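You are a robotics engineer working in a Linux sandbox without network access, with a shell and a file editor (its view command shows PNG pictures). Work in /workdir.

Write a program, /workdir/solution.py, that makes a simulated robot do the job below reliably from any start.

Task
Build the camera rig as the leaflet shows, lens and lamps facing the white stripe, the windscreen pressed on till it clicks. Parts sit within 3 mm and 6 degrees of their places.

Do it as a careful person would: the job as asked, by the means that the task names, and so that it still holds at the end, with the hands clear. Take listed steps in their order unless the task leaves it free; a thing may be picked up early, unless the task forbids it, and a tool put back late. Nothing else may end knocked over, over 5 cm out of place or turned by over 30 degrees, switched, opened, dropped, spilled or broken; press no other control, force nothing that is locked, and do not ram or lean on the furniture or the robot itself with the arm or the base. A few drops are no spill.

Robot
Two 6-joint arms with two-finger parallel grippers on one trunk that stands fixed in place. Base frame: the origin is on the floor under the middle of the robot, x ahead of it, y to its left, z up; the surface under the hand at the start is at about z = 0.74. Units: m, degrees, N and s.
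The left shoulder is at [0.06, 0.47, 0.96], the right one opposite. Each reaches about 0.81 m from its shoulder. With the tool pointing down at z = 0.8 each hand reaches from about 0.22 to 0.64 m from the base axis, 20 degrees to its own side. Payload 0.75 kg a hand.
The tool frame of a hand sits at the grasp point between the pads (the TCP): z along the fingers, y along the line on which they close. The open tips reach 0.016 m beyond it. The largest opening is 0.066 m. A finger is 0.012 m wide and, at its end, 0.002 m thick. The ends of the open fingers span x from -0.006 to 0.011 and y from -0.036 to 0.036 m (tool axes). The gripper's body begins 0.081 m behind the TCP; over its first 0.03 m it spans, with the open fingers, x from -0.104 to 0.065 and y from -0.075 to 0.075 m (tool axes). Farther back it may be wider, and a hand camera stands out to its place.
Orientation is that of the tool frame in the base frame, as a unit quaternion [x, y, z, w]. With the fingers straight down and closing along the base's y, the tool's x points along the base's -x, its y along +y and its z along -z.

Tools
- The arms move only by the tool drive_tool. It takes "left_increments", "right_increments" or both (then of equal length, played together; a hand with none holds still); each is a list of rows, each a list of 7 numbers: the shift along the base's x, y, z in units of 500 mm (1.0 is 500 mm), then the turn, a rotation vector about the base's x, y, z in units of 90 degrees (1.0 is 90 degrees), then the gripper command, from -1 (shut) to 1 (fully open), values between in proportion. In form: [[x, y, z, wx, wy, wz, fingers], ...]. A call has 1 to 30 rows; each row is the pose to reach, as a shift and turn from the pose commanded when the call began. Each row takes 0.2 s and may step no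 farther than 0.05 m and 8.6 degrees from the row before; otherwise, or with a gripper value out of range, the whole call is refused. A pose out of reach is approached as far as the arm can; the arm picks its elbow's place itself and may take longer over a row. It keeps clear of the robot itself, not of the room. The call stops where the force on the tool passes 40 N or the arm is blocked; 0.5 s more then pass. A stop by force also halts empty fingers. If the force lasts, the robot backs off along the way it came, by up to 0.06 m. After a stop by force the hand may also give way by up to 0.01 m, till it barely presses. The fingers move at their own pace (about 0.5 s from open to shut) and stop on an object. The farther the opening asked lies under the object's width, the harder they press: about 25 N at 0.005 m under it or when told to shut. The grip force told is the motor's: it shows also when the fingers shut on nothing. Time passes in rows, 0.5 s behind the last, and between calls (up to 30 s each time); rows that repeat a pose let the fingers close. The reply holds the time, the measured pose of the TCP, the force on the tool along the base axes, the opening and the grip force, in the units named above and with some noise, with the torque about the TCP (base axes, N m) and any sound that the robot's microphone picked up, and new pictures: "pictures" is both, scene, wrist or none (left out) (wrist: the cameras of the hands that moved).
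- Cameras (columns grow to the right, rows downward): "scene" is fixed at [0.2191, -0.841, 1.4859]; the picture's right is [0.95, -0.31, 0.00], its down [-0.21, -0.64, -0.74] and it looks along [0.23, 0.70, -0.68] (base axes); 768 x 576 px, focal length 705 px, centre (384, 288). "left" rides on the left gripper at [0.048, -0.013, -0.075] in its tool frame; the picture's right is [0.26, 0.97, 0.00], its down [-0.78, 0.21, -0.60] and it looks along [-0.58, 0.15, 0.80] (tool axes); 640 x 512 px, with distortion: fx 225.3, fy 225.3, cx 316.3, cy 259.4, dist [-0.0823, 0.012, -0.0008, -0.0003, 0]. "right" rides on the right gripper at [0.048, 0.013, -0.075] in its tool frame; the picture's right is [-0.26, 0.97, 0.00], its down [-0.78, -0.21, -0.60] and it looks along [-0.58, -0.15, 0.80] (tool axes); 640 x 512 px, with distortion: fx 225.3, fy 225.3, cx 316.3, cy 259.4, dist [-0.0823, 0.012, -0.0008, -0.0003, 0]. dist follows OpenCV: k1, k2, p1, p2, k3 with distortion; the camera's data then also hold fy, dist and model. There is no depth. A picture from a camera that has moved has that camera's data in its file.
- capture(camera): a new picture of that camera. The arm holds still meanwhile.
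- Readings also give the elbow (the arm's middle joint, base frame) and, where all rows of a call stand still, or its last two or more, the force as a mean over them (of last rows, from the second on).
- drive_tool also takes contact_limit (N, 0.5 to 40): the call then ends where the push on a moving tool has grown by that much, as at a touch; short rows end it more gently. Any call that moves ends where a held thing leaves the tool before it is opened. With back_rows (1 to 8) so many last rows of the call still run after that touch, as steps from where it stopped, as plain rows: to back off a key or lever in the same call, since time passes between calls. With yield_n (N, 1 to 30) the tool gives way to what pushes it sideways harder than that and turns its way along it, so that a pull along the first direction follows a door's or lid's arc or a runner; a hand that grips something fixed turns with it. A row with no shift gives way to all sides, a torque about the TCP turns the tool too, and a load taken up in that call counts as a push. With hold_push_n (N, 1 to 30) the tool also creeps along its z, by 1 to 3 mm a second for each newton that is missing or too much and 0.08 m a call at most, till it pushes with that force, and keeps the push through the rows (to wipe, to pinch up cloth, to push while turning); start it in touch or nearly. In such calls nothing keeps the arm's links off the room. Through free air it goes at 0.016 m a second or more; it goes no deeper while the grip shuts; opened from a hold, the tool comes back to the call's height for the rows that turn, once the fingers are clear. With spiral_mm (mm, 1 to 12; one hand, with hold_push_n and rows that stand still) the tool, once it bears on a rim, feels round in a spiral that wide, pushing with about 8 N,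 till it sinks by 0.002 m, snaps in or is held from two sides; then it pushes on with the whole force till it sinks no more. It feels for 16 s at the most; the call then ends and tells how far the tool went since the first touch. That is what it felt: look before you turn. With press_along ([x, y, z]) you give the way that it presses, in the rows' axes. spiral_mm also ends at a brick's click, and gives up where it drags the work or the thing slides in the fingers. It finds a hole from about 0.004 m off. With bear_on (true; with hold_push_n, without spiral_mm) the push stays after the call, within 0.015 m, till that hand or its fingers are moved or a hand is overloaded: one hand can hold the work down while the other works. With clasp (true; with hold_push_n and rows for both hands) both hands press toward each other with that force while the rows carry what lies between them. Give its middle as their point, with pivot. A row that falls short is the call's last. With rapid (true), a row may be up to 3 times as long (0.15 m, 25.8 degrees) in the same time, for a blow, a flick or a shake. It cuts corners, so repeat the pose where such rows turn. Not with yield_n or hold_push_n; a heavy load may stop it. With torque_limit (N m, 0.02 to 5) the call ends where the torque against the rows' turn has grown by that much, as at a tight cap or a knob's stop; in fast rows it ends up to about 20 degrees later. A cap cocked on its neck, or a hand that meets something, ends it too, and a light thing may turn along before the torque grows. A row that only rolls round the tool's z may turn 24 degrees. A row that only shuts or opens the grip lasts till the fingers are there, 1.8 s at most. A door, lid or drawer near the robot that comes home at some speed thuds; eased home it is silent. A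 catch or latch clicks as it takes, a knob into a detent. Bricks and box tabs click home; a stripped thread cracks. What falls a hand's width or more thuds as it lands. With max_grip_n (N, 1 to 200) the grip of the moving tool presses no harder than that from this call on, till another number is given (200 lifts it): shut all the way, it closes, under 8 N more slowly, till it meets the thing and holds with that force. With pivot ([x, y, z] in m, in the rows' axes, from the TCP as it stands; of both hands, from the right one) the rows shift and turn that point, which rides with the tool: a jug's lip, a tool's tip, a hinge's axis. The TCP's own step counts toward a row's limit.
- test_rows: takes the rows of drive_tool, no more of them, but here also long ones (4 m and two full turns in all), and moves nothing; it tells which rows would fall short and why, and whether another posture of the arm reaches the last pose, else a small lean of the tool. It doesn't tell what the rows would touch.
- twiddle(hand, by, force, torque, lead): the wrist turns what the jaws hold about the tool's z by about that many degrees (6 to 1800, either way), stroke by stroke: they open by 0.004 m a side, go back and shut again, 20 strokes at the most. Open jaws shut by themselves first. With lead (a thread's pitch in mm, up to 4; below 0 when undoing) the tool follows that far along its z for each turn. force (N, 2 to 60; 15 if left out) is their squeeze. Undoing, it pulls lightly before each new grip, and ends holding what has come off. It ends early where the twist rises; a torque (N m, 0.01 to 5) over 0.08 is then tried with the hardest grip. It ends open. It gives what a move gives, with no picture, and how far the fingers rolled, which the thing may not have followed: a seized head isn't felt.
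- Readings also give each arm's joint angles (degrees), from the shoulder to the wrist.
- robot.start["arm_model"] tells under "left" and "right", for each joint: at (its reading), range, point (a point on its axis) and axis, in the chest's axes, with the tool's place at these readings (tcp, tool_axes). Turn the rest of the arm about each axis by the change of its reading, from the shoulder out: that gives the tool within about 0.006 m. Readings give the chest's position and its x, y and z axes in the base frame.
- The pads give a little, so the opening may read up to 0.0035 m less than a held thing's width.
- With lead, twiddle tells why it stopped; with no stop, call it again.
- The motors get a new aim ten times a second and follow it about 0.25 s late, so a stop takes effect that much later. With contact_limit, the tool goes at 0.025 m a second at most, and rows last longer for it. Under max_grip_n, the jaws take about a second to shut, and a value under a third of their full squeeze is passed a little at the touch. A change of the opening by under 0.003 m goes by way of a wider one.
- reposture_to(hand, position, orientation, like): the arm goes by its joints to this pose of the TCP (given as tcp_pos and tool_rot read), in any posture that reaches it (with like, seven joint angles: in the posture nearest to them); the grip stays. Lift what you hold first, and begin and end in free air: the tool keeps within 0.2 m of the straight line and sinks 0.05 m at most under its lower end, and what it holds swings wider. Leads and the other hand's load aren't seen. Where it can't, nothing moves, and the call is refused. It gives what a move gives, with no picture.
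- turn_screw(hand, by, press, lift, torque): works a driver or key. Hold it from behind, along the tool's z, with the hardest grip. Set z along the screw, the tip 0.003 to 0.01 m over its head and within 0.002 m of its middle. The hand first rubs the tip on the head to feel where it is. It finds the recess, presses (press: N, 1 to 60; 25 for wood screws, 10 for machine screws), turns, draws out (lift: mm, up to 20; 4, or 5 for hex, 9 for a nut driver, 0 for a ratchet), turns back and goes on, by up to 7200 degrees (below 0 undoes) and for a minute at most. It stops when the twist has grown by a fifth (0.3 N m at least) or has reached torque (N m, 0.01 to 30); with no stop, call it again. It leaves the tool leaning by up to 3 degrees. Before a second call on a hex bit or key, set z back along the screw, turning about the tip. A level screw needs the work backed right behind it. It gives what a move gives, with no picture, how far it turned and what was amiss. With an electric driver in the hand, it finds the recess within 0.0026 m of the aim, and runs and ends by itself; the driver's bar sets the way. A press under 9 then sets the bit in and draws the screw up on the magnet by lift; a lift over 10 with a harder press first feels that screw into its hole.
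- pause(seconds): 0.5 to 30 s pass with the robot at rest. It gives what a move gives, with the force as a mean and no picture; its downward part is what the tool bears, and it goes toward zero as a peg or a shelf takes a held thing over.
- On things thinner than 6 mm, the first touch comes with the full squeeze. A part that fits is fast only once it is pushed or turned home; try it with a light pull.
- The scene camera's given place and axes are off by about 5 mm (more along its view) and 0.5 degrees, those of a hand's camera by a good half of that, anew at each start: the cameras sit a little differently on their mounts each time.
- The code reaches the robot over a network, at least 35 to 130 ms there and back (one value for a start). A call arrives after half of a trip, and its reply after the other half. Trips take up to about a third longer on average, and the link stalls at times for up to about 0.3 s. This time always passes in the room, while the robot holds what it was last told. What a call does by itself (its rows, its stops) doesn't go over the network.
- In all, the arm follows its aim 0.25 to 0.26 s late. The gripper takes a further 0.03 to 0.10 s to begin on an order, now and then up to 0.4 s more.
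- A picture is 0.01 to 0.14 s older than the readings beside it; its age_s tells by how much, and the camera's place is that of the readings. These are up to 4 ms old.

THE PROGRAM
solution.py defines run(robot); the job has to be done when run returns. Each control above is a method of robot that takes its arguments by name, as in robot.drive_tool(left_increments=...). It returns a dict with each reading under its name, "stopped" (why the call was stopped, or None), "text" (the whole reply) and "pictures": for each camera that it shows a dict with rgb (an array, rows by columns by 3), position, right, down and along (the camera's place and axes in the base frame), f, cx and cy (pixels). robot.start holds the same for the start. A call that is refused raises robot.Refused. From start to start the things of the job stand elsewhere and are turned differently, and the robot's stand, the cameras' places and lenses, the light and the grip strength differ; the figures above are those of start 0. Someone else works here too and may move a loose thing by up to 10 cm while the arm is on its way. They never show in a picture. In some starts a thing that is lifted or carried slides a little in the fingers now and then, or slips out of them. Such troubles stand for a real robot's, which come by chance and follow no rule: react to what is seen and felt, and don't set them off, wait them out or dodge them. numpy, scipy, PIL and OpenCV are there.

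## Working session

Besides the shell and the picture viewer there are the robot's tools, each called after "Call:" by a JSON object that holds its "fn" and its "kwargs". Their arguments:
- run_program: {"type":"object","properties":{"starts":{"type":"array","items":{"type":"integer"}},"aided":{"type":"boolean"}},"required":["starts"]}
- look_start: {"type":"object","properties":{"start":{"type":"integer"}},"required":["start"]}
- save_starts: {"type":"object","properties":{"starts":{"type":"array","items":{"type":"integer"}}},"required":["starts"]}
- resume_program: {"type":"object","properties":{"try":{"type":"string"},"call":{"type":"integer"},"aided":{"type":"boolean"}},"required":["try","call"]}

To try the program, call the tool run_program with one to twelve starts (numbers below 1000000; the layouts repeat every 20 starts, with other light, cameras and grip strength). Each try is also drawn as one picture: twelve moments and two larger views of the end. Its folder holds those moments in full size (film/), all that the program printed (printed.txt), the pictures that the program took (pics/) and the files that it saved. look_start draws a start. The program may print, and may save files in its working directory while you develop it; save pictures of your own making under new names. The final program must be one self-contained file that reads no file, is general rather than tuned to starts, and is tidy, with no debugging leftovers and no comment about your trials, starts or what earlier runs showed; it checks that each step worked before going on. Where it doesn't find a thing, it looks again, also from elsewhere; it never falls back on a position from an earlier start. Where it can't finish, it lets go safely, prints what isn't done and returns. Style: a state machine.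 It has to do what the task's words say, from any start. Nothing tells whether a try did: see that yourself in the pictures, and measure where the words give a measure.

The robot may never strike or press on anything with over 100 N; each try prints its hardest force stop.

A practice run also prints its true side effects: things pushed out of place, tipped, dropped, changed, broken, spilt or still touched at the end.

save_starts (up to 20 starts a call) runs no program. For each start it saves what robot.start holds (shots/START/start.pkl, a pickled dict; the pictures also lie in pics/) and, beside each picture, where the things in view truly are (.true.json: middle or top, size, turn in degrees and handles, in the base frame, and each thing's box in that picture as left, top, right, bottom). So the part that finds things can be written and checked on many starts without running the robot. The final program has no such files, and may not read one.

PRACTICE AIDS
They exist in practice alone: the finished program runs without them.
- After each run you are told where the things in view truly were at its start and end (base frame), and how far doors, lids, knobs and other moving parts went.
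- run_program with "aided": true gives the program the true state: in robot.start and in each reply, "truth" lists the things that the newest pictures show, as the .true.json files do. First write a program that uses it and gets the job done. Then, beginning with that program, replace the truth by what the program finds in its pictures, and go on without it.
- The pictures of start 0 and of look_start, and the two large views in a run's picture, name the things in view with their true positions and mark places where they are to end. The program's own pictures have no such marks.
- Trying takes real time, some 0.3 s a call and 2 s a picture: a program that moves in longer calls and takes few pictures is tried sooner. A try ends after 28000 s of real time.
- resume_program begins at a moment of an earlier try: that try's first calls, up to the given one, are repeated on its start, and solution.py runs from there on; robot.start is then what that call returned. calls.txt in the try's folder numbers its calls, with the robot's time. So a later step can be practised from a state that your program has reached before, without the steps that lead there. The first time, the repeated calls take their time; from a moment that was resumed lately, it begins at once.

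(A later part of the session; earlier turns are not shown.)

View /workdir/runs/022_start217/film.png

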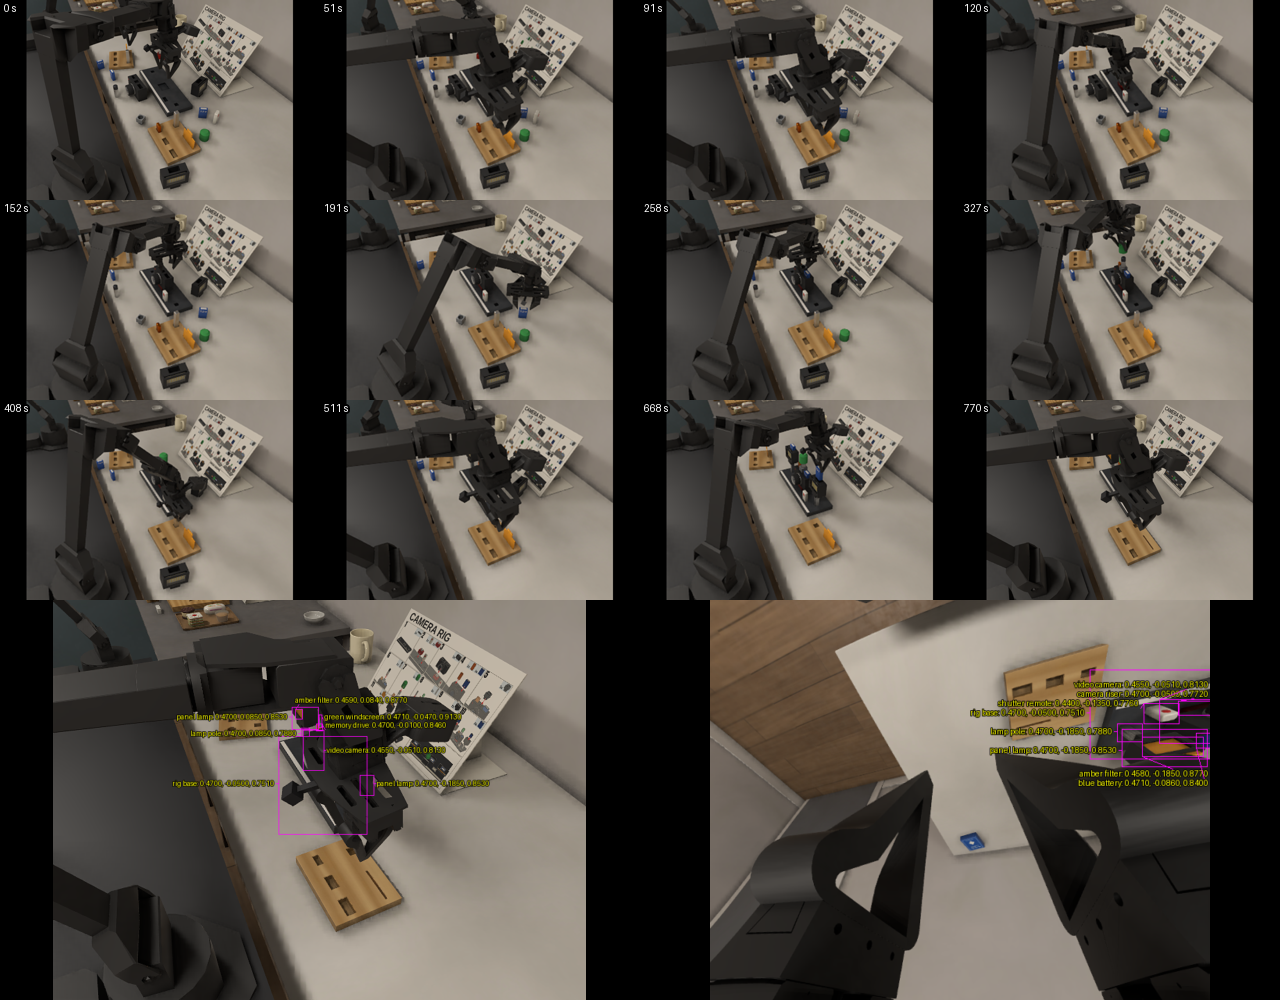

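```bash
cd /workdir && cat src/a_geometry.py src/e_world.py
```

```text
"""Builds the camera rig of the leaflet with two arms.

Every thing on the table has a wire model. One Kalman filter fits these models to the edges in
the pictures and learns at the same time how the hands and cameras differ from their readings.
A planner picks the hand and grasp for each part, with a stop on the table where one grasp won't
do. A state machine fetches, fits and checks the parts in the leaflet's order.
"""
import collections
import contextlib
import dataclasses
import enum
import functools
import itertools
from dataclasses import dataclass

import cv2
import numpy as np
from scipy.spatial import ConvexHull
from scipy.spatial.transform import Rotation

MM = 1e-3
DEG = np.pi / 180
TABLE_Z = 0.74
UP = np.array([0.0, 0.0, 1.0])
HANDS = ("left", "right")


# ---------------------------------------------------------------- poses

def turn(vector):
    return Rotation.from_rotvec(np.reshape(vector, (-1, 3))).as_matrix().reshape(np.shape(vector) + (3,))


def axis_turn(axis, angle):
    """Rotation matrices about a coordinate axis; the angle may be an array."""
    angle = np.asarray(angle, float)
    R = np.zeros(angle.shape + (3, 3))
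    i, j = (axis + 1) % 3, (axis + 2) % 3
    R[..., axis, axis] = 1
    R[..., i, i] = R[..., j, j] = np.cos(angle)
    R[..., j, i] = np.sin(angle)
    R[..., i, j] = -R[..., j, i]
    return R


def rot_x(angle):
    return axis_turn(0, angle)


def rot_y(angle):
    return axis_turn(1, angle)


def rot_z(angle):
    return axis_turn(2, angle)


def pose(R=np.eye(3), p=(0.0, 0.0, 0.0)):
    p = np.asarray(p, float)
    T = np.zeros(np.broadcast_shapes(R.shape[:-2], p.shape[:-1]) + (4, 4))
    T[..., :3, :3], T[..., :3, 3], T[..., 3, 3] = R, p, 1
    return T


def inv(T):
    R = np.swapaxes(T[..., :3, :3], -1, -2)
    return pose(R, -(R @ T[..., :3, 3:])[..., 0])


def apply(T, points):
    """Points moved by a pose, or rows of points by each of a stack of poses."""
    return points @ np.swapaxes(T[..., :3, :3], -1, -2) + (T[:3, 3] if T.ndim == 2 else T[..., None, :3, 3])


def shifted(T, shift):
    return pose(T[..., :3, :3], T[..., :3, 3] + shift)


def backed(T, distance):
    """A tool pose drawn back along its fingers."""
    return shifted(T, -distance * T[..., :3, 2])


def nudge(T, twist):
    """T shifted by twist[:3] and turned about its own origin by twist[3:]."""
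    return pose(turn(twist[..., 3:]) @ T[..., :3, :3], T[..., :3, 3] + twist[..., :3])


def gap(A, B):
    """The twist that nudges B to A."""
    return np.r_[A[:3, 3] - B[:3, 3], Rotation.from_matrix(A[:3, :3] @ B[:3, :3].T).as_rotvec()]


def lever(R, origin):
    """Maps a twist about origin, in the axes R, to a twist about the base frame's origin."""
    M = np.zeros((6, 6))
    M[:3, :3] = M[3:, 3:] = R
    M[:3, 3:] = np.cross(origin, R.T).T
    return M


def unit(v):
    return v / np.maximum(norm(v), 1e-12)[..., None]


def norm(v):
    return np.sqrt(np.einsum("...i,...i", v, v))


def in_batches(array, size=1000):
    """The rows of an array in pieces, so that work on them takes little memory."""
    return np.array_split(array, len(array) // size + 1)


def spread(*sigmas):
    """Six standard deviations, three in mm and three in degrees, in SI units."""
    values = np.repeat(sigmas, 3) if len(sigmas) == 2 else np.array(sigmas, float)
    return values * np.repeat([MM, DEG], 3)


def aimed(heading, tilt):
    """The tool's rotation with the fingers leaning from straight down toward a heading."""
    return rot_z(heading) @ rot_y(np.pi - np.asarray(tilt))


# ---------------------------------------------------------------- arm kinematics

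UPPER_ARM = np.array([0.0595, 0.0, 0.3])
FOREARM = 0.3
HAND_LENGTH = 0.1998
JOINT_LOW = np.array([-60, -70, 27, -130, 10, -171]) * DEG      # the part of each joint's range that is used
JOINT_HIGH = np.array([110, 67, 160, 130, 118, 171]) * DEG


class Chain:
    """Kinematics of one arm. Joint vectors and poses may be stacked."""

    def __init__(self, shoulder, sign):
        self.shoulder, self.sign = np.array(shoulder, float), sign

    def frames(self, q):
        """Elbow, wrist, tool pose and the six joint axes."""
        s = self.sign
        waist = rot_z(s * q[..., 0])
        upper = waist @ rot_y(q[..., 1])
        fore = upper @ rot_y(q[..., 2])
        rolled = fore @ rot_z(s * q[..., 3])
        R = rolled @ rot_y(q[..., 4]) @ rot_z(s * q[..., 5])
        elbow = self.shoulder + upper @ UPPER_ARM
        wrist = elbow + fore[..., 2] * FOREARM
        axes = [s * waist[..., 2], waist[..., 1], waist[..., 1], s * fore[..., 2], rolled[..., 1], s * R[..., 2]]
        return elbow, wrist, pose(R, wrist + R[..., 2] * HAND_LENGTH), np.stack(axes, -2)

    def forward(self, q):
        return self.frames(q)[2]

    def pivots(self, elbow, wrist):
        return np.stack(np.broadcast_arrays(self.shoulder, self.shoulder, elbow, wrist, wrist, wrist), -2)

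    def jacobian(self, q, point=None):
        """Twist per joint, about the TCP or another point that rides with the tool."""
        elbow, wrist, T, axes = self.frames(q)
        point = T[:3, 3] if point is None else point
        return np.r_[np.cross(axes, point - self.pivots(elbow, wrist)).T, axes.T]

    def weight_torque(self, q):
        """Rough torque of the arm's own weight on each joint."""
        elbow, wrist, T, axes = self.frames(q)
        links = ((0.8, (self.shoulder + elbow) / 2, 2), (0.7, (elbow + wrist) / 2, 3),
                 (1.0, wrist + T[..., :3, :3] @ [-0.01, 0, 0.09], 6))
        pivots, sideways = self.pivots(elbow, wrist), np.cross(axes, UP)
        return sum(9.81 * mass * ((centre[..., None, :] - pivots) * sideways).sum(-1) * (np.arange(6) < joints)
                   for mass, centre, joints in links)

    def inverse(self, T):
        """Joint angles with the elbow up; NaN where the pose is out of reach."""
        w = T[..., :3, 3] - T[..., :3, 2] * HAND_LENGTH - self.shoulder
        upper, offset = norm(UPPER_ARM), np.arctan2(UPPER_ARM[0], UPPER_ARM[2])
        cosine = (norm(w) ** 2 - upper ** 2 - FOREARM ** 2) / (2 * upper * FOREARM)
        cosine = np.where(np.abs(cosine) <= 1, cosine, np.nan)
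        bend = np.arccos(cosine)
        waist = np.arctan2(w[..., 1], w[..., 0])
        shoulder = (np.arctan2(norm(w[..., :2]), w[..., 2]) - offset
                    - np.arctan2(FOREARM * np.sin(bend), upper + FOREARM * cosine))
        M = np.swapaxes(rot_z(waist) @ rot_y(shoulder + bend + offset), -1, -2) @ T[..., :3, :3]
        return np.stack([self.sign * waist, shoulder, bend + offset,
                         self.sign * np.arctan2(M[..., 1, 2], M[..., 0, 2]),
                         np.arccos(M[..., 2, 2].clip(-1, 1)),
                         self.sign * np.arctan2(M[..., 2, 1], -M[..., 2, 0])], -1)

    @staticmethod
    def leeway(q):
        """Smallest distance of a joint from its limit or from a singular posture."""
        return np.nan_to_num(np.minimum(q - JOINT_LOW, JOINT_HIGH - q).min(-1), nan=-1.0)


# ---------------------------------------------------------------- the room, kept up to date from pictures

HOLDING_FINGERS = 1     # how far a view sees, in cm, where its own hand's fingers hold something


def tool_reading(reply, hand):
    return pose(Rotation.from_quat(reply[hand + "_tool_rot"]).as_matrix(), reply[hand + "_tcp_pos"])


def joint_reading(reply, hand, chain):
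    """The joint angles, sharpened by the finer reading of the tool's place."""
    q = np.delete(reply[hand + "_joint angles"], 2) * DEG
    weights = 1 / spread(0.1, 0.1)
    J, miss = chain.jacobian(q) * weights[:, None], gap(tool_reading(reply, hand), chain.forward(q)) * weights
    return q + np.linalg.solve(J.T @ J + np.eye(6) / (0.06 * DEG) ** 2, J.T @ miss)


def camera_pose(picture):
    axes = np.array([picture["right"], picture["down"], picture["along"]]).T
    return pose(Rotation.from_matrix(axes).as_matrix(), picture["position"])


class World:
    """The hands, the cameras and the things, as far as they are known."""

    def __init__(self, start):
        self.belief, self.bodies, self.rng = Belief(), [], np.random.default_rng(0)
        self.hands, self.openings, self.missed = {}, {}, set()
        self.botched = []       # kind, tool and width of each grasp in which a part couldn't be seated
        self.cameras = {"scene": self.belief.add(Frame(camera_pose(start["pictures"]["scene"])), spread(7, 0.6))}
        for name, sign in zip(HANDS, (-1, 1)):
            chain = Chain(np.add(start["chest position"], start["arm_model"][name]["point"][1]), sign)
            hand = self.hands[name] = self.belief.add(Hand(chain, joint_reading(start, name, chain)), Hand.SIGMA)
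            mount = inv(chain.forward(hand.q)) @ camera_pose(start["pictures"][name])
            self.cameras[name] = self.belief.add(Frame(mount, hand), spread(2.5, 0.35))
        self.read(start)

    def read(self, reply):
        for name, hand in self.hands.items():
            self.belief.move_hand(hand, joint_reading(reply, name, hand.chain))
            self.openings[name] = reply[name + "_width"]

    def add(self, kind, T, sigma, parent=None):
        self.bodies.append(self.belief.add(Body(kind, T, parent), sigma))
        return self.bodies[-1]

    def remove(self, body):
        """Forgets a thing and all that stands on it."""
        for other in [other for other in self.bodies if other is body or other.rides_on(body)]:
            self.bodies.remove(other)
            self.belief.remove(other)
            self.missed.discard(other)

    def lacking(self, *kinds):
        """How many things of these kinds, or of all, have no known place."""
        counts = {kind: STOCK[kind] - len(self.of_kind(kind)) for kind in kinds or STOCK}
        return {kind: count for kind, count in counts.items() if count > 0}

    def of_kind(self, kind):
        return [body for body in self.bodies if body.kind == kind]

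    def view(self, name, picture, calibrate=False):
        """The picture of a camera, with the robot's own parts marked."""
        view = View(picture, self.cameras[name])
        if calibrate and name in HANDS:
            self.sight_fingers(view, name)
        to_camera = inv(view.camera.place())
        cube = box_corners(np.array([[-0.8] * 3, [0.8] * 3]))
        for other, hand in self.hands.items():
            tool, holding = to_camera @ hand.place(), any(body.parent is hand for body in self.bodies)
            for hull in FINGER_HULLS:
                for finger in on_fingers(hull, self.openings[other]):
                    view.cover(apply(tool, finger), 4, holding * HOLDING_FINGERS / 100 if other == name else None)
            elbow, wrist = hand.chain.frames(hand.q)[:2]
            links = [(hand.chain.shoulder - 0.15 * UP, hand.chain.shoulder, 0.1), (hand.chain.shoulder, elbow, 0.06)]
            if other == name:
                view.sight[int(0.92 * view.size[1]):] = 0
            else:
                links.append((elbow, wrist, 0.05))
                for sphere in HAND_SPHERES:
                    view.cover(apply(tool, sphere[:3] + cube * (sphere[3] + 8 * MM)), 2)
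            for a, b, radius in links:
                view.cover(apply(to_camera, np.r_[a + cube * radius, b + cube * radius]), 2)
        return view

    def sight_fingers(self, view, name):
        """Learns from the fingers' edges how the camera sits on its hand."""
        edges = on_fingers(FINGER_EDGES * MM, self.openings[name]).reshape(-1, 2, 3)
        along = edges[:, 1] - edges[:, 0]
        points = (edges[:, None, 0] + along[:, None] * np.linspace(0.15, 0.85, 12)[:, None]).reshape(-1, 3)
        T = inv(view.camera.T)
        points, along = apply(T, points), np.repeat(unit(along), 12, 0) @ T[:3, :3].T
        self.align(view, self.hands[name], Outline(points, along, np.full(len(points), 0.2), points.mean(0)),
                   spread(0.6, 0.8), 0.6)
        view.maps.clear()

    def hidden(self, eye, points, but=()):
        """Whether other things stand between the eye and the points."""
        hidden, middle = np.zeros(len(points), bool), points.mean(0)
        sight, size = middle - eye, norm(points - middle).max()
        for body in self.bodies:
            offset = body.middle() - eye
            nearest = np.clip(offset @ sight / (sight @ sight), 0, 1)
            if body not in but and norm(offset - sight * nearest) < body.shape.radius + size * nearest:
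                T = inv(body.place())
                hidden |= body.shape.hides(apply(T, eye), apply(T, points))
        return hidden

    def in_sight(self, view, points, but=()):
        """Whether the view shows points of a thing; a thing in the hand also shows in front of the fingers."""
        camera = view.camera.place()
        local = apply(inv(camera), points)
        shown = view.sees(local)
        for name, hand in self.hands.items():
            if view.camera.parent is hand and any(body.parent is hand for body in but):
                line = apply(view.camera.T, np.r_[np.zeros((1, 3)), local])
                lines = line * BOTH_FINGERS[:, None] - [0, self.openings[name] / 2, 0]
                shown |= view.sight[view.cells(view.project(local))] == HOLDING_FINGERS
                shown &= ~np.any([FINGER.hides(line[0], line[1:], 0) for line in lines], 0)
        if shown.any():
            shown[shown] = ~self.hidden(camera[:3, 3], points[shown], but)
        return shown

    def outline(self, view, shape, place, but=()):
        """The edges of a shape at a place that the view should show, or None if they are too few."""
        T = inv(view.camera.place()) @ place
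        corners = apply(T, np.r_[shape.edges[:, 0], shape.ridges[:, 0], shape.spots])
        if not view.sight[view.cells(view.project(corners))].any() and norm(T[:3, 3]) > 2 * shape.radius:
            return None
        points, along, weights = shape.edge_samples(inv(T)[:3, 3], 3.5 / view.f)
        keep = self.in_sight(view, apply(place, points), but)
        if keep.sum() < 12:
            return None
        points = apply(T, points[keep])
        return Outline(points, along[keep] @ T[:3, :3].T, weights[keep], points.mean(0))

    def trial(self, view, shape, place, sigma, but=(), about=None):
        """The share of a shape's edges met at its best place near a given one, and that place. Nothing is taken in.

        How far it may lie off is given about its middle in the camera's axes, or about another pose.
        """
        outline = self.outline(view, shape, place, but)
        if outline is None:
            return 0.0, place
        centre = view.camera.place() @ pose(p=outline.pivot)
        about = np.eye(4) if about is None else inv(centre) @ about
        root = lever(about[:3, :3], about[:3, 3]) * sigma
        twist, _, _, share = outline.fit(view, root @ root.T, outline.search(view, root @ root.T, self.rng), 3)
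        return share, centre @ nudge(np.eye(4), twist) @ inv(centre) @ place

    def align(self, view, frame, outline, floor=np.zeros(6), needed=GOOD_FIT, expected=None):
        """Fits an outline that rides on the frame and, if enough of it is met, takes that in. Gives the share met."""
        centre = pose(p=outline.pivot)
        anchor = inv(frame.place()) @ view.camera.place() @ centre
        error = outline.model_error(view) + np.diag(floor ** 2)
        covariance = self.belief.covariance(frame, view.camera, (frame.place() @ anchor)[:3, 3]) + error
        near = covariance if expected is None else np.diag(expected ** 2)
        doubt = outline.doubt(view, near)
        starts = [np.zeros(6)] + ([outline.search(view, near, self.rng)] if doubt > 1.3 else [])
        twist, information, pull, share = max(
            (outline.fit(view, covariance, start, np.clip(2 * doubt, 2, 3)) for start in starts),
            key=lambda fit: fit[3] - 0.006 * fit[0] @ np.linalg.solve(covariance, fit[0]))
        if share >= needed:
            def linearise():
                place = frame.place() @ anchor
                return (gap(nudge(centre, twist), inv(view.camera.place()) @ place),
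                        self.belief.relative(frame, view.camera, place[:3, 3]))

            cap = np.linalg.inv(np.eye(6) + information @ error)
            self.belief.update(linearise, cap @ information, cap @ pull)
        return share

    def colourless(self, view, body):
        """Whether a brightly coloured thing is near and in plain sight, yet the view shows none of its colour."""
        shape, T = body.shape, inv(view.camera.place()) @ body.place()
        some = np.flatnonzero(np.isin(shape.tones, BRIGHT_TONES) & ~shape.hides(inv(T)[:3, 3], shape.spots, 1.2 * MM))
        if len(some) < 5 or norm(T[:3, 3]) > 0.36:
            return False
        some = some[self.in_sight(view, apply(body.place(), shape.spots[some]), [body])]
        if len(some) < 5:
            return False
        tone = cv2.dilate(view.tone_map()[shape.tones[some[0]]], np.ones((5, 5)))
        return tone[view.cells(view.project(apply(T, shape.spots[some])))].mean() < 0.08 * 255

    def track(self, view, body, expected=None):
        """The share of the body's edges that the view confirms, or None if it isn't in sight."""
        outline = self.outline(view, body.shape, body.place(), [body])
        if outline is not None:
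            view.shares[body] = self.align(view, body, outline, expected=expected) * (not self.colourless(view, body))
            if view.confirms(body):
                self.missed.discard(body)
            elif view.shares[body] < NO_FIT and len(outline.points) >= 40 and body.kind != "leaflet":
                self.missed.add(body)
        return view.shares.get(body)

    def observe(self, view, doubtful=()):
        """Takes in a picture: all things as one if the camera's place is unsure, then each by itself."""
        bodies = [body for body in self.bodies if not view.confirms(body)]
        outlines = {body: self.outline(view, body.shape, body.place(), [body]) for body in bodies}
        seen = sorted((body for body in bodies if outlines[body]), key=lambda body: -len(outlines[body].points))
        still = [body for body in seen if body not in doubtful and not body.rides_on(view.camera.parent)]
        if len(still) > 1 and len(bodies) == len(self.bodies):
            points, along, weights = (np.concatenate([getattr(outlines[body], field) for body in still])
                                      for field in ("points", "along", "weights"))
            everything = Outline(points, along, weights, points.mean(0))
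            middle = apply(view.camera.place(), everything.pivot)
            if everything.doubt(view, self.belief.covariance(still[0], view.camera, middle)) > 1.3:
                self.align(view, still[0], everything, spread(1.0, 0.4), 0.38)
        for body in still + [body for body in seen if body not in still]:
            self.track(view, body)
```

```bash
cd /workdir && cat src/g_planner.py
```

```text
# ---------------------------------------------------------------- the leaflet's steps

@dataclass(frozen=True)
class Step:
    name: str
    kind: str
    host: str           # the step whose part takes this one, or the base
    foot: tuple         # where the part's foot ends on the host, in mm
    depth: float        # how far it slides into or over the host, in mm

    @property
    def seat(self):
        return pose(p=np.array(self.foot) * MM)


def both_sides(kind, host, foot, depth):
    return [Step(f"{side} {kind}", kind, host if host == "base" else f"{side} {host}",
                 (sign * foot[0], *foot[1:]), depth) for side, sign in (("left", -1), ("right", 1))]


STEPS = [
    Step("riser", "riser", "base", (0, 0, 14), 8),
    Step("remote", "remote", "base", (85, -30, 8), 14),
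    Step("camera", "camera", "riser", (0, 0, 26), 10),
    Step("drive", "drive", "camera", (-40, 0, 44), 22),
    Step("camera battery", "battery", "camera", (36, 0, 36), 30),
    Step("holder", "holder", "camera", (-3, 0, 56), 10),
    Step("microphone", "microphone", "holder", (0, 0, 17), 17),
    Step("windscreen", "windscreen", "microphone", (0, 0, 40), 24),
    *both_sides("pole", "base", (135, 0, 6), 16),
    *both_sides("lamp", "pole", (0, 0, 70), 15),
    *both_sides("battery", "lamp", (0, 5, 44), 30),
    *both_sides("filter", "lamp", (0, -11.5, 26), 48)]


# ---------------------------------------------------------------- grasps

FULL_OPENING = 0.066

# Where the pads may take a part: the axis they close along, its width there, and points (x, y, z, cost), in mm.
GRIPS = {
    "riser": (("y", 38, [(0, 0, 19, 0)]), ("x", 50, [(0, 0, 19, 0)]), ("z", 36, [(0, 0, 18, 4)])),
    "remote": (("x", 28, [(0, 0, 40, 0), (0, 0, 28, 0.5), (0, 0, 12, 4)]), ("y", 14, [(0, 0, 24, 2.5), (0, 0, 10, 4)]),
               ("z", 56, [(0, 0, 28, 5)])),
    "camera": (("y", 42, [(side * x, 0, z, cost) for side in (1, -1) for x, z, cost in
                          ((36, 53, 1.2), (42, 53, 2.2), (36, 15, 4), (47, 33, 5))]),
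               ("x", 50, [(0, -38, 35, 4)]), ("z", 50, [(0, -38, 35, 4)])),
    "drive": (("y", 10, [(0, 0, 34, 0), (0, 0, 12, 3)]), ("x", 22, [(0, 0, 34, 0), (0, 0, 12, 3)]),
              ("z", 44, [(0, 0, 22, 4)])),
    "battery": (("y", 15, [(0, 0, 41, 0), (0, 0, 24, 3), (0, 0, 9, 4)]),
                ("x", 33, [(0, 0, 41, 0), (0, 0, 24, 3), (0, 0, 9, 4)]), ("z", 48, [(0, 0, 24, 4)])),
    "holder": (("y", 28, [(0, 0, 25, 0)]), ("y", 18, [(0, 0, 6, 4)])),
    "microphone": (("y", 20, [(0, 0, 42, 0), (0, 0, 55, 2), (0, 0, 26, 3), (0, 0, 9, 4)]),),
    "windscreen": (("y", 36, [(0, 0, 19, 0)]),),
    "pole": (("y", 16, [(0, 0, 58, 0), (0, 0, 75, 2), (0, 0, 36, 2), (0, 0, 12, 4)]),),
    "lamp": (("y", 36, [(0, 0, 55, 0), (-22, 0, 55, 1.5), (22, 0, 55, 1.5), (-28, 0, 32, 3), (28, 0, 32, 3)]),
             ("x", 31, [(0, 0, 8, 3)]), ("y", 31, [(0, 0, 6, 4)]), ("z", 56, [(-28, 0, 46, 3), (28, 0, 46, 3)])),
    "filter": (("x", 29.5, [(0, 0, 64, 0), (0, 1.2, 63, 1), (0, -1.2, 63, 1)]), ("y", 6, [(0, 0, 65, 0)]),
               ("y", 3, [(x, 0, z, 4) for x, z in ((-27, 46), (27, 46), (-27, 8), (27, 8), (0, 8))]),
               ("z", 54, [(x, y, 27, 4) for x in (-26, 26) for y in (-1.5, 1.5)]))}
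CLOSING = {"x": rot_z(np.pi / 2), "y": np.eye(3), "z": rot_x(np.pi / 2)}
SHALLOW = ((0, 0), (3, 0.3), (6, 0.6), (8, 1.8), (10, 3))   # by how much the pads may stay short, and the cost


@dataclass
class Grasps:
    """Poses of the tool in a part's frame, with the part's width there and a cost."""
    tools: np.ndarray
    widths: np.ndarray
    costs: np.ndarray

    def __getitem__(self, index):
        return Grasps(self.tools[index], self.widths[index], self.costs[index])

    def costing(self, more):
        """Those that stay possible with more costs, the cheapest first."""
        costs = self.costs + more
        return Grasps(self.tools, self.widths, costs)[cheapest_first(costs)]

    def clear_of(self, shape):
        """Those where nothing but the pads meets the part."""
        centres, radii = hand_spheres(self.widths + 4 * MM)
        room = np.min([(box_distance(apply(backed(self.tools, back), centres), shape.boxes) - radii).min(1)
                       for back in (0, 8 * MM, 20 * MM)], 0)
        return self[(room > 1.5 * MM) & (self.widths < FULL_OPENING - 8 * MM)]

    def skewed(self, axis, angle):
        """The grasps turned off the part's faces to either side; they are good for a short way only."""
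        pads = pose(p=apply(self.tools, PAD[None])[:, 0])
        tools = np.concatenate([pads @ pose(turn(axis * side)) @ inv(pads) @ self.tools for side in (angle, -angle)])
        widths = self.widths / np.cos(angle) + 25 * MM * np.tan(angle)
        return Grasps(tools, np.tile(widths, 2), np.tile(self.costs, 2) + angle / (10 * DEG))


def cheapest_first(costs):
    """The indices of the finite costs, in their order."""
    return np.argsort(costs)[:np.isfinite(costs).sum()]


def box_distance(points, boxes):
    return np.min([norm((np.abs(points - box.mean(0)) - (box[1] - box[0]) / 2).clip(0)) for box in boxes], 0)


@functools.lru_cache(None)
def grasps_of(kind):
    rows = []
    for axis, width, points in GRIPS[kind]:
        for lean, flip in itertools.product(range(-180, 180, 10), (0, 180)):
            R = CLOSING[axis] @ aimed(0, lean * DEG) @ rot_z(flip * DEG)
            rows += [(pose(R, np.array(point) * MM - R @ (PAD + short * MM * UP)), width * MM, cost + more)
                     for *point, cost in points for short, more in SHALLOW]
    return Grasps(*map(np.array, zip(*rows))).clear_of(SHAPES[kind])


def turned_alike(shape, place):
    """All poses that look like the given one."""
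    count = shape.symmetry or 24
    return place[..., None, :, :] @ pose(rot_z(np.arange(count) * 2 * np.pi / count))


# ---------------------------------------------------------------- planning

AMPLE = 25 * MM         # clearances beyond this are all alike
STANDOFF = 55 * MM      # from where a grasp is looked at, along the fingers
HOVER = 25 * MM         # from where a seat is looked at, over its mouth
LIFT = 45 * MM
OPEN_BY = 14 * MM       # how much wider than a part the fingers come to it
LET_GO_BY = 7 * MM
STOP_COST = 4.0         # what a stop on the table counts against an awkward grasp
PEDESTAL = np.array([[-0.1, -0.09, -0.13], [0.09, 0.09, 0.05]])


@dataclass
class Way:
    """How a part gets to its seat, or to a stop on the table."""
    cost: float
    hand: str
    tool: np.ndarray
    width: float
    target: np.ndarray
    seats: bool


def first(ways):
    return next(filter(None, ways), None)


def cheapest(ways):
    return min((way for way in ways if way and np.isfinite(way.cost)), key=lambda way: way.cost, default=None)


def lean_cost(tools):
    lean = np.arccos(-tools[..., 2, 2].clip(-1, 1))
    return np.where(lean < 75 * DEG, (lean / (55 * DEG)) ** 2, np.inf)


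def steady_rests(shape):
    """The ways in which a part may be left on the table."""
    size = np.diff(shape.bounds, axis=0)[0]
    extents = [np.abs(rest[:3, :3]) @ size for rest in shape.rests()]
    return [rest for rest, (x, y, z) in zip(shape.rests(), extents) if min(x, y) > 0.15 * z]


def crowding_cost(room, margin):
    return np.where(room < margin, np.inf, 2 * (1 - room / (8 * MM)).clip(0) ** 2)


class Planner:
    """Keeps a margin from the things and from those foreseen; from the table that margin less a grace."""

    def __init__(self, world, foreseen=(), margin=2 * MM, grace=1.5 * MM):
        self.world, self.foreseen, self.margin, self.grace = world, list(foreseen), margin, grace
        self.ground = np.zeros((0, 2))
        self.fixtures = [PLATFORM] + [PEDESTAL + hand.chain.shoulder for hand in world.hands.values()]

    def clearance(self, centres, radii, but=()):
        """For each row of spheres, its distance from the table, the robot's stand and the things."""
        points, radii = centres.reshape(-1, 3), np.broadcast_to(radii, centres.shape[:-1]).ravel()
        room = np.minimum(points[:, 2] - TABLE_Z + self.grace - radii, AMPLE)
        near = points[:, 0] < 0.25
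        room[near] = np.minimum(room[near], box_distance(points[near], self.fixtures) - radii[near])
        for body in self.world.bodies + self.foreseen:
            if body not in but:
                near = norm(points - body.middle()) < radii + body.shape.radius + AMPLE
                distance = box_distance(apply(inv(body.place()), points[near]), body.shape.boxes)
                room[near] = np.minimum(room[near], distance - radii[near])
        return room.reshape(centres.shape[:-1]).min(-1)

    def arm_clearance(self, name, tools, q, openings, but=()):
        centres, radii = hand_spheres(openings)
        elbow, wrist = self.world.hands[name].chain.frames(q)[:2]
        forearm = wrist[:, None] + (elbow - wrist)[:, None] * np.array([[0.15], [0.3], [0.45], [0.6]])
        return self.clearance(np.concatenate([apply(tools, centres), forearm], 1), np.r_[radii, [0.04] * 4], but)

    def posture_cost(self, name, tools):
        """How awkward the poses are for an arm, and their joint readings."""
        hand = self.world.hands[name]
        q = hand.reading_for(tools)
        leeway = hand.chain.leeway(q)
        stretch = (52 * DEG - q[..., 2]).clip(0) / (16 * DEG)
        cost = (lean_cost(tools) + 1.5 * (1 - leeway / (25 * DEG)).clip(0) ** 2 + stretch ** 2
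                + 0.3 * (q[..., 5] / np.pi) ** 2 + 0.3 * (q[..., 3] / (np.pi / 2)) ** 2)
        return np.where(leeway > 0, cost, np.inf), q

    def appraise(self, name, part, place, grasps, open_by, rise):
        """What it costs to take or leave the part at a place, for each grasp and each pose that looks alike."""
        tools = turned_alike(part.shape, place) @ grasps.tools[:, None]
        shape, widths = tools.shape[:2], np.repeat(grasps.widths, tools.shape[1])
        tools = tools.reshape(-1, 4, 4)
        opened = np.minimum(widths + open_by, FULL_OPENING)
        ways = ((tools, opened), (backed(tools, 20 * MM), opened), (backed(tools, STANDOFF), opened),
                (shifted(tools, rise / 2 * UP), widths), (shifted(tools, rise * UP), widths))
        cost, room = self.posture_cost(name, tools)[0], np.full(len(tools), AMPLE)
        for poses, openings in ways:
            for live in in_batches(np.flatnonzero(np.isfinite(cost))):
                posture, q = self.posture_cost(name, poses[live])
                cost[live] = np.maximum(cost[live], posture)
                live, q = live[np.isfinite(posture)], q[np.isfinite(posture)]
                if len(live):
                    clearance = self.arm_clearance(name, poses[live], q, openings[live], [part])
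                    room[live] = np.minimum(room[live], clearance)
            cost[room < self.margin] = np.inf
        return (cost + crowding_cost(room, self.margin)).reshape(shape)

    def at_seat(self, name, part, seat, grasps, step):
        """The cost of seating; more where the camera looks along the part or up at it, or a like grasp has failed."""
        eye = (grasps.tools @ self.world.cameras[name].T)[:, :3, 3]
        slant = np.arctan2(norm(eye[:, :2]), eye[:, 2])
        cost = 2 * (1 - slant / (22 * DEG)).clip(0) + ((slant - 55 * DEG) / (20 * DEG)).clip(0)
        for kind, tool, width in self.world.botched:
            alike = (grasps.tools[:, 2, :3] @ tool[2, :3] > np.cos(25 * DEG)) & (np.abs(grasps.widths - width) < 4 * MM)
            cost += 3 * alike * (kind == part.kind)
        return self.appraise(name, part, seat, grasps, LET_GO_BY, step.depth * MM + HOVER) + cost[:, None]

    def takeable(self, part, grasps):
        """For each hand, those of the grasps that it can take the part in."""
        starts = {}
        for name in HANDS:
            costs = self.appraise(name, part, part.place(), grasps, OPEN_BY, LIFT)
            alike = turned_alike(part.shape, np.eye(4))[costs.argmin(1)]
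            starts[name] = Grasps(alike @ grasps.tools, grasps.widths, grasps.costs).costing(costs.min(1))
        return starts

    def skewed_starts(self, part):
        """Grasps off the part's faces, the least skewed first."""
        for angle in (8 * DEG, 16 * DEG, 25 * DEG):
            yield self.takeable(part, grasps_of(part.kind).skewed(part.place()[2, :3], angle).clear_of(part.shape))

    def pick(self, part, seat, step):
        """The best way to take up a part, with its further way in view; None if there is none."""
        stops = (self.stop(part, starts, seat, step) for starts in self.skewed_starts(part))
        return self.onward(part, self.takeable(part, grasps_of(part.kind)), seat, step) or first(stops)

    def shift(self, part):
        """A way to let a part that can't be laid down properly tip over on a free spot; None if there is none."""
        spots, crowding = self.free_spots(part)
        if not len(spots):
            return None
        attitude = pose(part.place()[:3, :3], -part.place()[:3, :3] @ part.shape.centre)
        lowest = apply(attitude, box_corners(np.array(part.shape.bounds)))[:, 2].min()
        rng = self.world.rng
        some, rise = rng.integers(len(spots), size=1000), rng.uniform(1 * MM, 25 * MM, 1000)
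        places = pose(rot_z(rng.uniform(0, 2 * np.pi, 1000)), spots[some] + np.outer(rise - lowest, UP)) @ attitude
        options = itertools.chain([self.takeable(part, grasps_of(part.kind))], self.skewed_starts(part))
        options = ({name: grasps[:60] for name, grasps in starts.items() if len(grasps.costs)} for starts in options)
        return first(self.best_stop(part, places, 3 * crowding[some] + 100 * rise, starts, {})
                     for starts in options if starts)

    def rescue(self, part, base):
        """A way to a stop on the table for a part that can't be reached once the rig has grown; else None."""
        step = next(step for step in reversed(STEPS) if step.kind == part.kind)
        places = {"base": base.place()}
        for other in STEPS:
            places[other.name] = places[other.host] @ other.seat
        rig = [Body(other.kind, places[other.name]) for other in STEPS[:STEPS.index(step)]]
        later = Planner(self.world, rig)
        if any(len(grasps.costs) for grasps in later.takeable(part, grasps_of(part.kind)).values()):
            return None
        options = itertools.chain([self.takeable(part, grasps_of(part.kind))], self.skewed_starts(part))
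        return first(later.stop(part, starts, places[step.name], step) for starts in options)

    def onward(self, part, starts, seat, step):
        """The best way for a part in one of the given grasps: to its seat, or else to a stop on the table."""
        ways = []
        for name, grasps in starts.items():
            if len(grasps.costs):
                costs = self.at_seat(name, part, seat, grasps, step) + grasps.costs[:, None]
                g, k = np.unravel_index(costs.argmin(), costs.shape)
                ways.append(Way(costs[g, k], name, grasps.tools[g], grasps.widths[g],
                                turned_alike(part.shape, seat)[k], True))
        least = min((grasps.costs[0] for grasps in starts.values() if len(grasps.costs)), default=np.inf)
        if min((way.cost for way in ways), default=np.inf) > least + STOP_COST + 2:
            ways.append(self.stop(part, starts, seat, step))
        return cheapest(ways)

    def free_spots(self, part):
        """Points of the table with room for the part, within the ground that things have stood on, and a cost."""
        corners = [apply(body.place(), box_corners(np.array(body.shape.bounds)))[:, :2]
                   for body in self.world.bodies if body.kind != "leaflet" and body.parent is None]
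        hull = ConvexHull(np.concatenate([self.ground, *corners]))
        self.ground = hull.points[hull.vertices]
        spots = table_grid(0.27, 0.66, -0.42, 0.43, 0.02).reshape(-1, 3)
        spots = spots[(spots[:, :2] @ hull.equations[:, :2].T + hull.equations[:, 2]).max(1) < -0.015]
        room = np.min([box_distance(apply(inv(body.place()), spots + 15 * MM * UP), [np.array(body.shape.bounds)])
                       for body in self.world.bodies if body is not part], 0)
        room -= norm(np.diff(part.shape.bounds, axis=0)[0, :2]) / 2
        return spots[room > 6 * MM], 2 * (1 - room[room > 6 * MM] / (30 * MM)).clip(0)

    def on_bare_table(self, shape, rest, grasps):
        """What the grasps cost for a part that rests with nothing around it, within easy reach."""
        tools = turned_alike(shape, rest) @ grasps.tools[:, None]
        centres, radii = hand_spheres(grasps.widths + OPEN_BY)
        room = ((centres[:, None] @ tools[..., 2, :3, None])[..., 0] - radii).min(2) + tools[..., 2, 3]
        return (lean_cost(tools) + crowding_cost(room + self.grace, self.margin)).min(1) + 0.5 * (rest[2, 2] < 0.7)

    def suited(self, shape, rest, offers):
        """The least cost for a part that rests in a given way, and each hand's best grasps for that."""
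        least, best = np.inf, {}
        for name, grasps in offers.items():
            costs = grasps.costs + self.on_bare_table(shape, rest, grasps)
            if np.isfinite(costs).any():
                least, best[name] = min(least, costs.min()), grasps[cheapest_first(costs)[:60]]
        return least, best

    def stop(self, part, starts, seat, step):
        """The best way by stops on the table, where the part is taken anew; None if there is none."""
        shape, grasps, (spots, crowding) = part.shape, grasps_of(part.kind), self.free_spots(part)
        if not (len(spots) and any(len(start.costs) for start in starts.values())):
            return None
        rests = steady_rests(shape)
        at_rest = np.array([self.on_bare_table(shape, rest, grasps) for rest in rests])
        to_go = np.array([self.at_seat(name, part, seat, grasps, step).min(1) for name in HANDS])
        for _ in range(2):
            from_rest = (at_rest + grasps.costs + to_go.min(0)).min(1, keepdims=True)
            to_go = np.minimum(to_go, 1.5 * STOP_COST + (at_rest + from_rest).min(0))
        ends = {name: grasps.costing(costs) for name, costs in zip(HANDS, to_go)}
        options = [(rest, *self.suited(shape, rest, starts), *self.suited(shape, rest, ends)) for rest in rests]
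        yaws, best = np.arange(0, 360 / (shape.symmetry or 1), 20) * DEG, None
        for rest, there, arriving, onward, leaving in sorted(options, key=lambda option: option[1] + option[3]):
            if there + onward + STOP_COST + 3 < (best.cost if best else np.inf):
                places = (pose(rot_z(yaws), spots[:, None]) @ rest).reshape(-1, 4, 4)
                some = self.world.rng.permutation(len(places))[:4000 // (shape.symmetry or 12)]
                way = self.best_stop(part, places[some], crowding[some // len(yaws)], arriving, leaving)
                best = cheapest([best, way])
        return best

    def best_stop(self, part, places, crowding, starts, ends):
        def rough(name, grasps):
            _, distinct = np.unique(grasps.tools[:, :3, :3].reshape(-1, 9).round(2), axis=0, return_index=True)
            grasps = grasps[np.sort(distinct)[:12]]
            alike = turned_alike(part.shape, places)
            return np.min([self.posture_cost(name, alike @ tool)[0].min(1) + cost
                           for tool, cost in zip(grasps.tools, grasps.costs)], 0)

        guess = crowding + sum(np.min([rough(*item) for item in side.items()], 0) for side in (starts, ends) if side)
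        ways = []
        for i in cheapest_first(guess)[:60]:
            later = min(((self.appraise(name, part, places[i], grasps, OPEN_BY, LIFT) + grasps.costs[:, None]).min()
                         for name, grasps in ends.items()), default=10 * STOP_COST)
            for name, grasps in starts.items() if np.isfinite(later) else ():
                costs = self.appraise(name, part, places[i], grasps, LET_GO_BY, HOVER) + grasps.costs[:, None]
                g, k = np.unravel_index(costs.argmin(), costs.shape)
                ways.append(Way(costs[g, k] + later + crowding[i] + STOP_COST, name, grasps.tools[g],
                                grasps.widths[g], turned_alike(part.shape, places[i])[k], False))
            if sum(np.isfinite(way.cost) for way in ways) >= 8:
                break
        return cheapest(ways)

    def lookout(self, point, earlier=()):
        """A hand and joint readings from which its camera has a point in view, away from the earlier eyes."""
        turns = np.array([aimed(heading * DEG, tilt * DEG) @ rot_z((heading - spin) * DEG) for heading, tilt, spin in
                          itertools.product(range(-180, 180, 30), (10, 25, 40), range(-90, 91, 45))])
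        tools = np.concatenate([pose(turns, point - turns @ [0, 0, distance]) for distance in (0.14, 0.18, 0.23)])
        offers = []
        for name in HANDS:
            cost, q = self.posture_cost(name, tools)
            live = np.flatnonzero(np.isfinite(cost))
            live = live[self.arm_clearance(name, tools[live], q[live], FULL_OPENING) >= AMPLE] if len(live) else live
            eyes = (tools[live] @ self.world.cameras[name].T)[:, :3, 3]
            cost = cost[live] + 10 * norm(eyes - point) + 0.3 * norm(q[live] - self.world.hands[name].q)
            for eye in earlier:
                cost += 5 * (1 - norm(eyes - eye) / 0.2).clip(0)
            if len(live):
                offers.append((cost.min(), name, q[live[cost.argmin()]]))
        return min(offers, key=lambda offer: offer[0])[1:] if offers else None

    def route(self, name, goal, opening, held=None):
        """Joint waypoints from where the arm is to the goal that keep clear of everything; None if there are none."""
        hand = self.world.hands[name]

        def room(q):
            tools = hand.true_pose(q)
            arm = self.arm_clearance(name, tools, q, opening, [held])
            if held is None:
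                return arm
            corners = np.concatenate([box_corners(box) for box in held.shape.boxes])
            corners = np.r_[corners, (corners[:, None] + corners).reshape(-1, 3)[::3] / 2]
            return np.minimum(arm, self.clearance(apply(tools @ held.T, corners), 0, [held]))

        def raised(q, height):
            up = hand.reading_for(shifted(hand.true_pose(q), height * UP))
            return up if hand.chain.leeway(up) > 0 else q - [0, height / 0.5, 0, 0, 0, 0]

        ends, best = room(np.array([hand.q, goal])), (1 * MM, None)
        for lift_a, lift_b in sorted(itertools.product((0, 0.04, 0.09, 0.15, 0.22), repeat=2), key=sum):
            points = [hand.q] + [raised(hand.q, lift_a)] * (lift_a > 0) + [raised(goal, lift_b)] * (lift_b > 0) + [goal]
            q = resample(hand.chain, points, 0.25)
            tcp = hand.chain.forward(q)[:, :3, 3]
            excused = AMPLE - (ends + 0.3 * norm(tcp[:, None] - tcp[[0, -1]])).min(1)
            least = (room(q) + excused.clip(0)).min()
            if least > best[0]:
                best = least, points[1:]
            if least > 0.75 * AMPLE:
                break
        return best[1]


def resample(chain, points, pace):
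    """Joint vectors along the waypoints, so close that each step is at most `pace` of what a row may take."""
    path = [points[0]]
        fine = np.linspace(a, b, 41)
        T = chain.forward(fine)
        angles = Rotation.from_matrix(T[1:, :3, :3] @ np.swapaxes(T[:-1, :3, :3], 1, 2)).magnitude()
        steps = np.maximum(norm(np.diff(T[:, :3, 3], axis=0)) / 0.05, angles / (8.6 * DEG))
        length = np.r_[0, np.cumsum(np.maximum(steps, np.abs(b - a).max() / 40 / (12 * DEG)) + 1e-9)]
        marks = np.linspace(0, length[-1], int(np.ceil(length[-1] / pace)) + 1)[1:]
        path += list(a + np.outer(np.interp(marks, length, np.linspace(0, 1, 41)), b - a))
```

```bash
cd /workdir && cat src/h_arms.py; for r in runs/022_*; do echo "## $r"; grep -E "SETBACK|search|lose" $r/trace.txt | cut -c1-110 | head -8; done
```

```text
# ---------------------------------------------------------------- moving the arms

FRICTION = np.array([0.17, 0.33, 0.36, 0.15, 0.2, 0.12]) * DEG        # by how much each joint trails its command
LOAD_FRICTION = np.array([0, 0.06, 0, 0, 0, 0]) * DEG                 # and by how much more per N m
STIFFNESS = np.array([43.0, 280.0, 227.0, 12.0, 38.0, 10.0])          # N m per radian
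SAG, SAG_AT_REST = np.array([[0, 0.19, 0, 0, 0, 0], [0, 0.4, -0.25, 0, 0, 0]]) * DEG     # per N m, and without load
TURNING_ERROR, RUNNING_ERROR = 0.12 * DEG, 0.025 * DEG              # of a joint that turns round, or goes on
OVERRUN = np.array([10, 2.5, 10, 10, 4, 3]) * DEG                   # how far a move may leave the planned ranges
ROWS_PER_CALL = 20


class Setback(Exception):
    """A step didn't go as planned."""


def eased(chain, path):
    """The path with its last row drawn out, so that the joints don't swing past their aim."""
    twist = gap(*chain.forward(path[-2:]))
    length = norm(twist[:3]) + 0.2 * norm(twist[3:])
    shares = [0.6, 0.88] if length > 20 * MM else [0.75] if length > 7 * MM else []
    return np.r_[path[:-1], path[-2] + np.outer(shares + [1], path[-1] - path[-2])]


class Arm:
    """Turns paths of joint readings into commands that make up for the joints' friction and load."""

    def __init__(self, name, hand):
        self.name, self.hand, self.opening = name, hand, FULL_OPENING
        self.lead = np.zeros(6)     # commanded less read joint angles
        self.play = np.zeros(6)     # the part of the lead that friction takes up

    @property
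    def command(self):
        return self.hand.q + self.lead

    def friction(self, q):
        return FRICTION + LOAD_FRICTION * np.abs(self.hand.chain.weight_torque(q))

    def along(self, path, exact=True):
        """Commands for a path; on an exact path a joint that turns round first takes up its play."""
        q, load, commands = self.hand.q, self.lead - self.play, [self.command]
        for target in path:
            play = np.where(np.abs(target - q) > 0.01 * DEG, np.sign(target - q) * self.friction(target), self.play)
            if exact and np.abs(play - self.play).max() > 0.6 * DEG:
                commands.append(q + load + play)
            commands.append(target + load + play)
            q, self.play = target, play
        return eased(self.hand.chain, resample(self.hand.chain, commands, 0.9))[1:]

    def readings(self, tools):
        path = self.hand.reading_for(np.asarray(tools))
        if not ((path > JOINT_LOW - OVERRUN) & (path < JOINT_HIGH + OVERRUN)).all():
            raise Setback("out of reach")
        return path

    def line(self, goals, pace):
        """Joint readings along straight lines through poses of the tool, `pace` apart."""
        start, tools = self.hand.place(), []
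        for goal in goals:
            twist = gap(goal, start)
            count = int(np.ceil(max(norm(twist[:3]) / pace, norm(twist[3:]) / (6 * DEG), 1)))
            tools += [nudge(start, twist * k / count) for k in range(1, count + 1)]
            start = goal
        return self.readings(tools)

    def fine_step(self, goal, point, ahead, sigma):
        """Readings that bring the tool near the goal most surely, judged at a point that rides with the tool.

        Joints that would have to turn round, now or for the way ahead, stay put where the others can do without.
        """
        chain, q = self.hand.chain, self.hand.q
        wanted, further = self.readings([goal, shifted(goal, 6 * MM * ahead)]) - q
        further -= wanted
        A = chain.jacobian(q, apply(chain.forward(q), point))
        A[:3] -= np.outer(ahead, ahead) @ A[:3] * (1 - sigma[0] / sigma[2])
        A /= np.r_[[sigma[0]] * 3, sigma[3:]][:, None]
        options = []
        for free in map(np.array, itertools.product((False, True), repeat=6)):
            step = np.zeros(6)
            step[free] = np.linalg.lstsq(A[:, free], A @ wanted, rcond=None)[0]
            now = free * np.where(step * self.play > 0, RUNNING_ERROR, TURNING_ERROR)
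            later = (np.where(free, step, self.play) * further < 0) * np.minimum(np.abs(further), TURNING_ERROR)
            options.append((norm(A @ (step - wanted)) ** 2 + (A ** 2).sum(0) @ (now ** 2 + later ** 2), step))
        return q + min(options, key=lambda option: option[0])[1]

    def pushing(self, force, point):
        """The lead with which the tool pushes with a force at a point that rides with it."""
        chain, q = self.hand.chain, self.hand.q
        bend = chain.jacobian(q, apply(chain.forward(q), point))[:3].T @ force / STIFFNESS
        return bend + np.tanh(bend / self.friction(q)) * self.friction(q)

    def rows(self, commands):
        """The rows of a drive, raised by what the shoulder sags under the arm's weight."""
        chain, q = self.hand.chain, np.r_[[self.command], commands]
        start, *tools = chain.forward(q - SAG * chain.weight_torque(q) + SAG_AT_REST)
        units, grip = np.repeat([0.5, np.pi / 2], 3), 2 * self.opening / FULL_OPENING - 1
        return [[*(gap(T, start) / units).tolist(), float(grip)] for T in tools]


class Driver:
    """Plays commands on the robot and keeps the world's readings up to date."""

    def __init__(self, robot, world):
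        self.robot, self.world = robot, world
        self.arms = {name: Arm(name, hand) for name, hand in world.hands.items()}
        self.heard_click = False

    def play(self, commands, look=False, **options):
        """Plays the commands of one arm or both; for a picture they rest a moment longer."""
        count = max(map(len, commands.values())) + look
        for first in range(0, count, ROWS_PER_CALL):
            numbers = np.arange(first, min(first + ROWS_PER_CALL, count))
            chunk = {self.arms[name]: path[numbers.clip(0, len(path) - 1)] for name, path in commands.items()}
            reply = self.robot.drive_tool(pictures="wrist" if look and numbers[-1] == count - 1 else "none", **options,
                                          **{arm.name + "_increments": arm.rows(path) for arm, path in chunk.items()})
            self.world.read(reply)
            self.heard_click |= any(word in str(reply.get("heard")) for word in ("snap", "click"))
            for arm, path in chunk.items():
                arm.lead = path[-1] - arm.hand.q
                if reply["stopped"]:
                    arm.lead, arm.play = np.zeros((2, 6))
            if reply["stopped"]:
                raise Setback(reply["stopped"])
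        return reply

    def travel(self, paths, look=False, exact=False):
        """Moves through free air, after which the lead is all friction."""
        reply = self.play({name: self.arms[name].along(path, exact) for name, path in paths.items()}, look)
        for name in paths:
            self.arms[name].lead = self.arms[name].play.copy()
        return reply

    def glide(self, name, goals, look=False, pace=15 * MM):
        """Moves along straight lines that end in free air."""
        return self.travel({name: self.arms[name].line(goals, pace)}, look, exact=True)

    def slide(self, name, goals):
        """Moves slowly along straight lines that end in touch."""
        arm = self.arms[name]
        return self.play({name: arm.along(arm.line(goals, 8 * MM))})

    def creep(self, name, goal, point, ahead, sigma, look=False):
        arm = self.arms[name]
        before, target = arm.hand.q, arm.fine_step(goal, point, ahead, sigma)
        reply = self.play({name: arm.along([target])}, look)
        stuck = (arm.hand.q - before) * (target - before) < 0.3 * (target - before) ** 2
        arm.play -= stuck * np.sign(arm.play) * 0.08 * DEG
        return reply

    def push(self, name, force, point, look=False):
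        """Pushes with a force, or relaxes the arm if that is zero."""
        arm = self.arms[name]
        lead, friction = arm.pushing(force, point), arm.friction(arm.hand.q)
        arm.play = lead.clip(-friction, friction)
        return self.play({name: resample(arm.hand.chain, [arm.command, arm.hand.q + lead], 0.25)[1:]}, look)

    def grip(self, name, opening, look=False):
        arm = self.arms[name]
        arm.opening = min(opening, FULL_OPENING)
        return self.play({name: np.array([arm.command] * 2)}, look)
## runs/022_start212
6 18 search -> CHOOSE
57 156 search -> CHOOSE
58 162 SETBACK approach the part lies the other way round
## runs/022_start213
6 18 search -> CHOOSE
232 558 SETBACK carry stopped in row 8 (left hand): the held thing left the tool; the commanded pose is now th
240 585 search -> CHOOSE
## runs/022_start214
6 18 search -> CHOOSE
325 758 SETBACK insert the part has slid in the fingers
## runs/022_start215
6 18 search -> CHOOSE
295 671 SETBACK carry the part has slid in the fingers
## runs/022_start216
6 19 search -> CHOOSE
## runs/022_start217
6 18 search -> CHOOSE
190 509 SETBACK insert the part has slid in the fingers
## runs/022_start218
6 18 search -> CHOOSE
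29 116 search -> CHOOSE
## runs/022_start219
6 18 search -> CHOOSE
258 560 SETBACK insert the part won't go in
## runs/022_start222
10 68 search -> CHOOSE
## runs/022_start223
6 18 search -> CHOOSE
## runs/022_start224
6 19 search -> CHOOSE
## runs/022_start231
18 99 search -> CHOOSE
```

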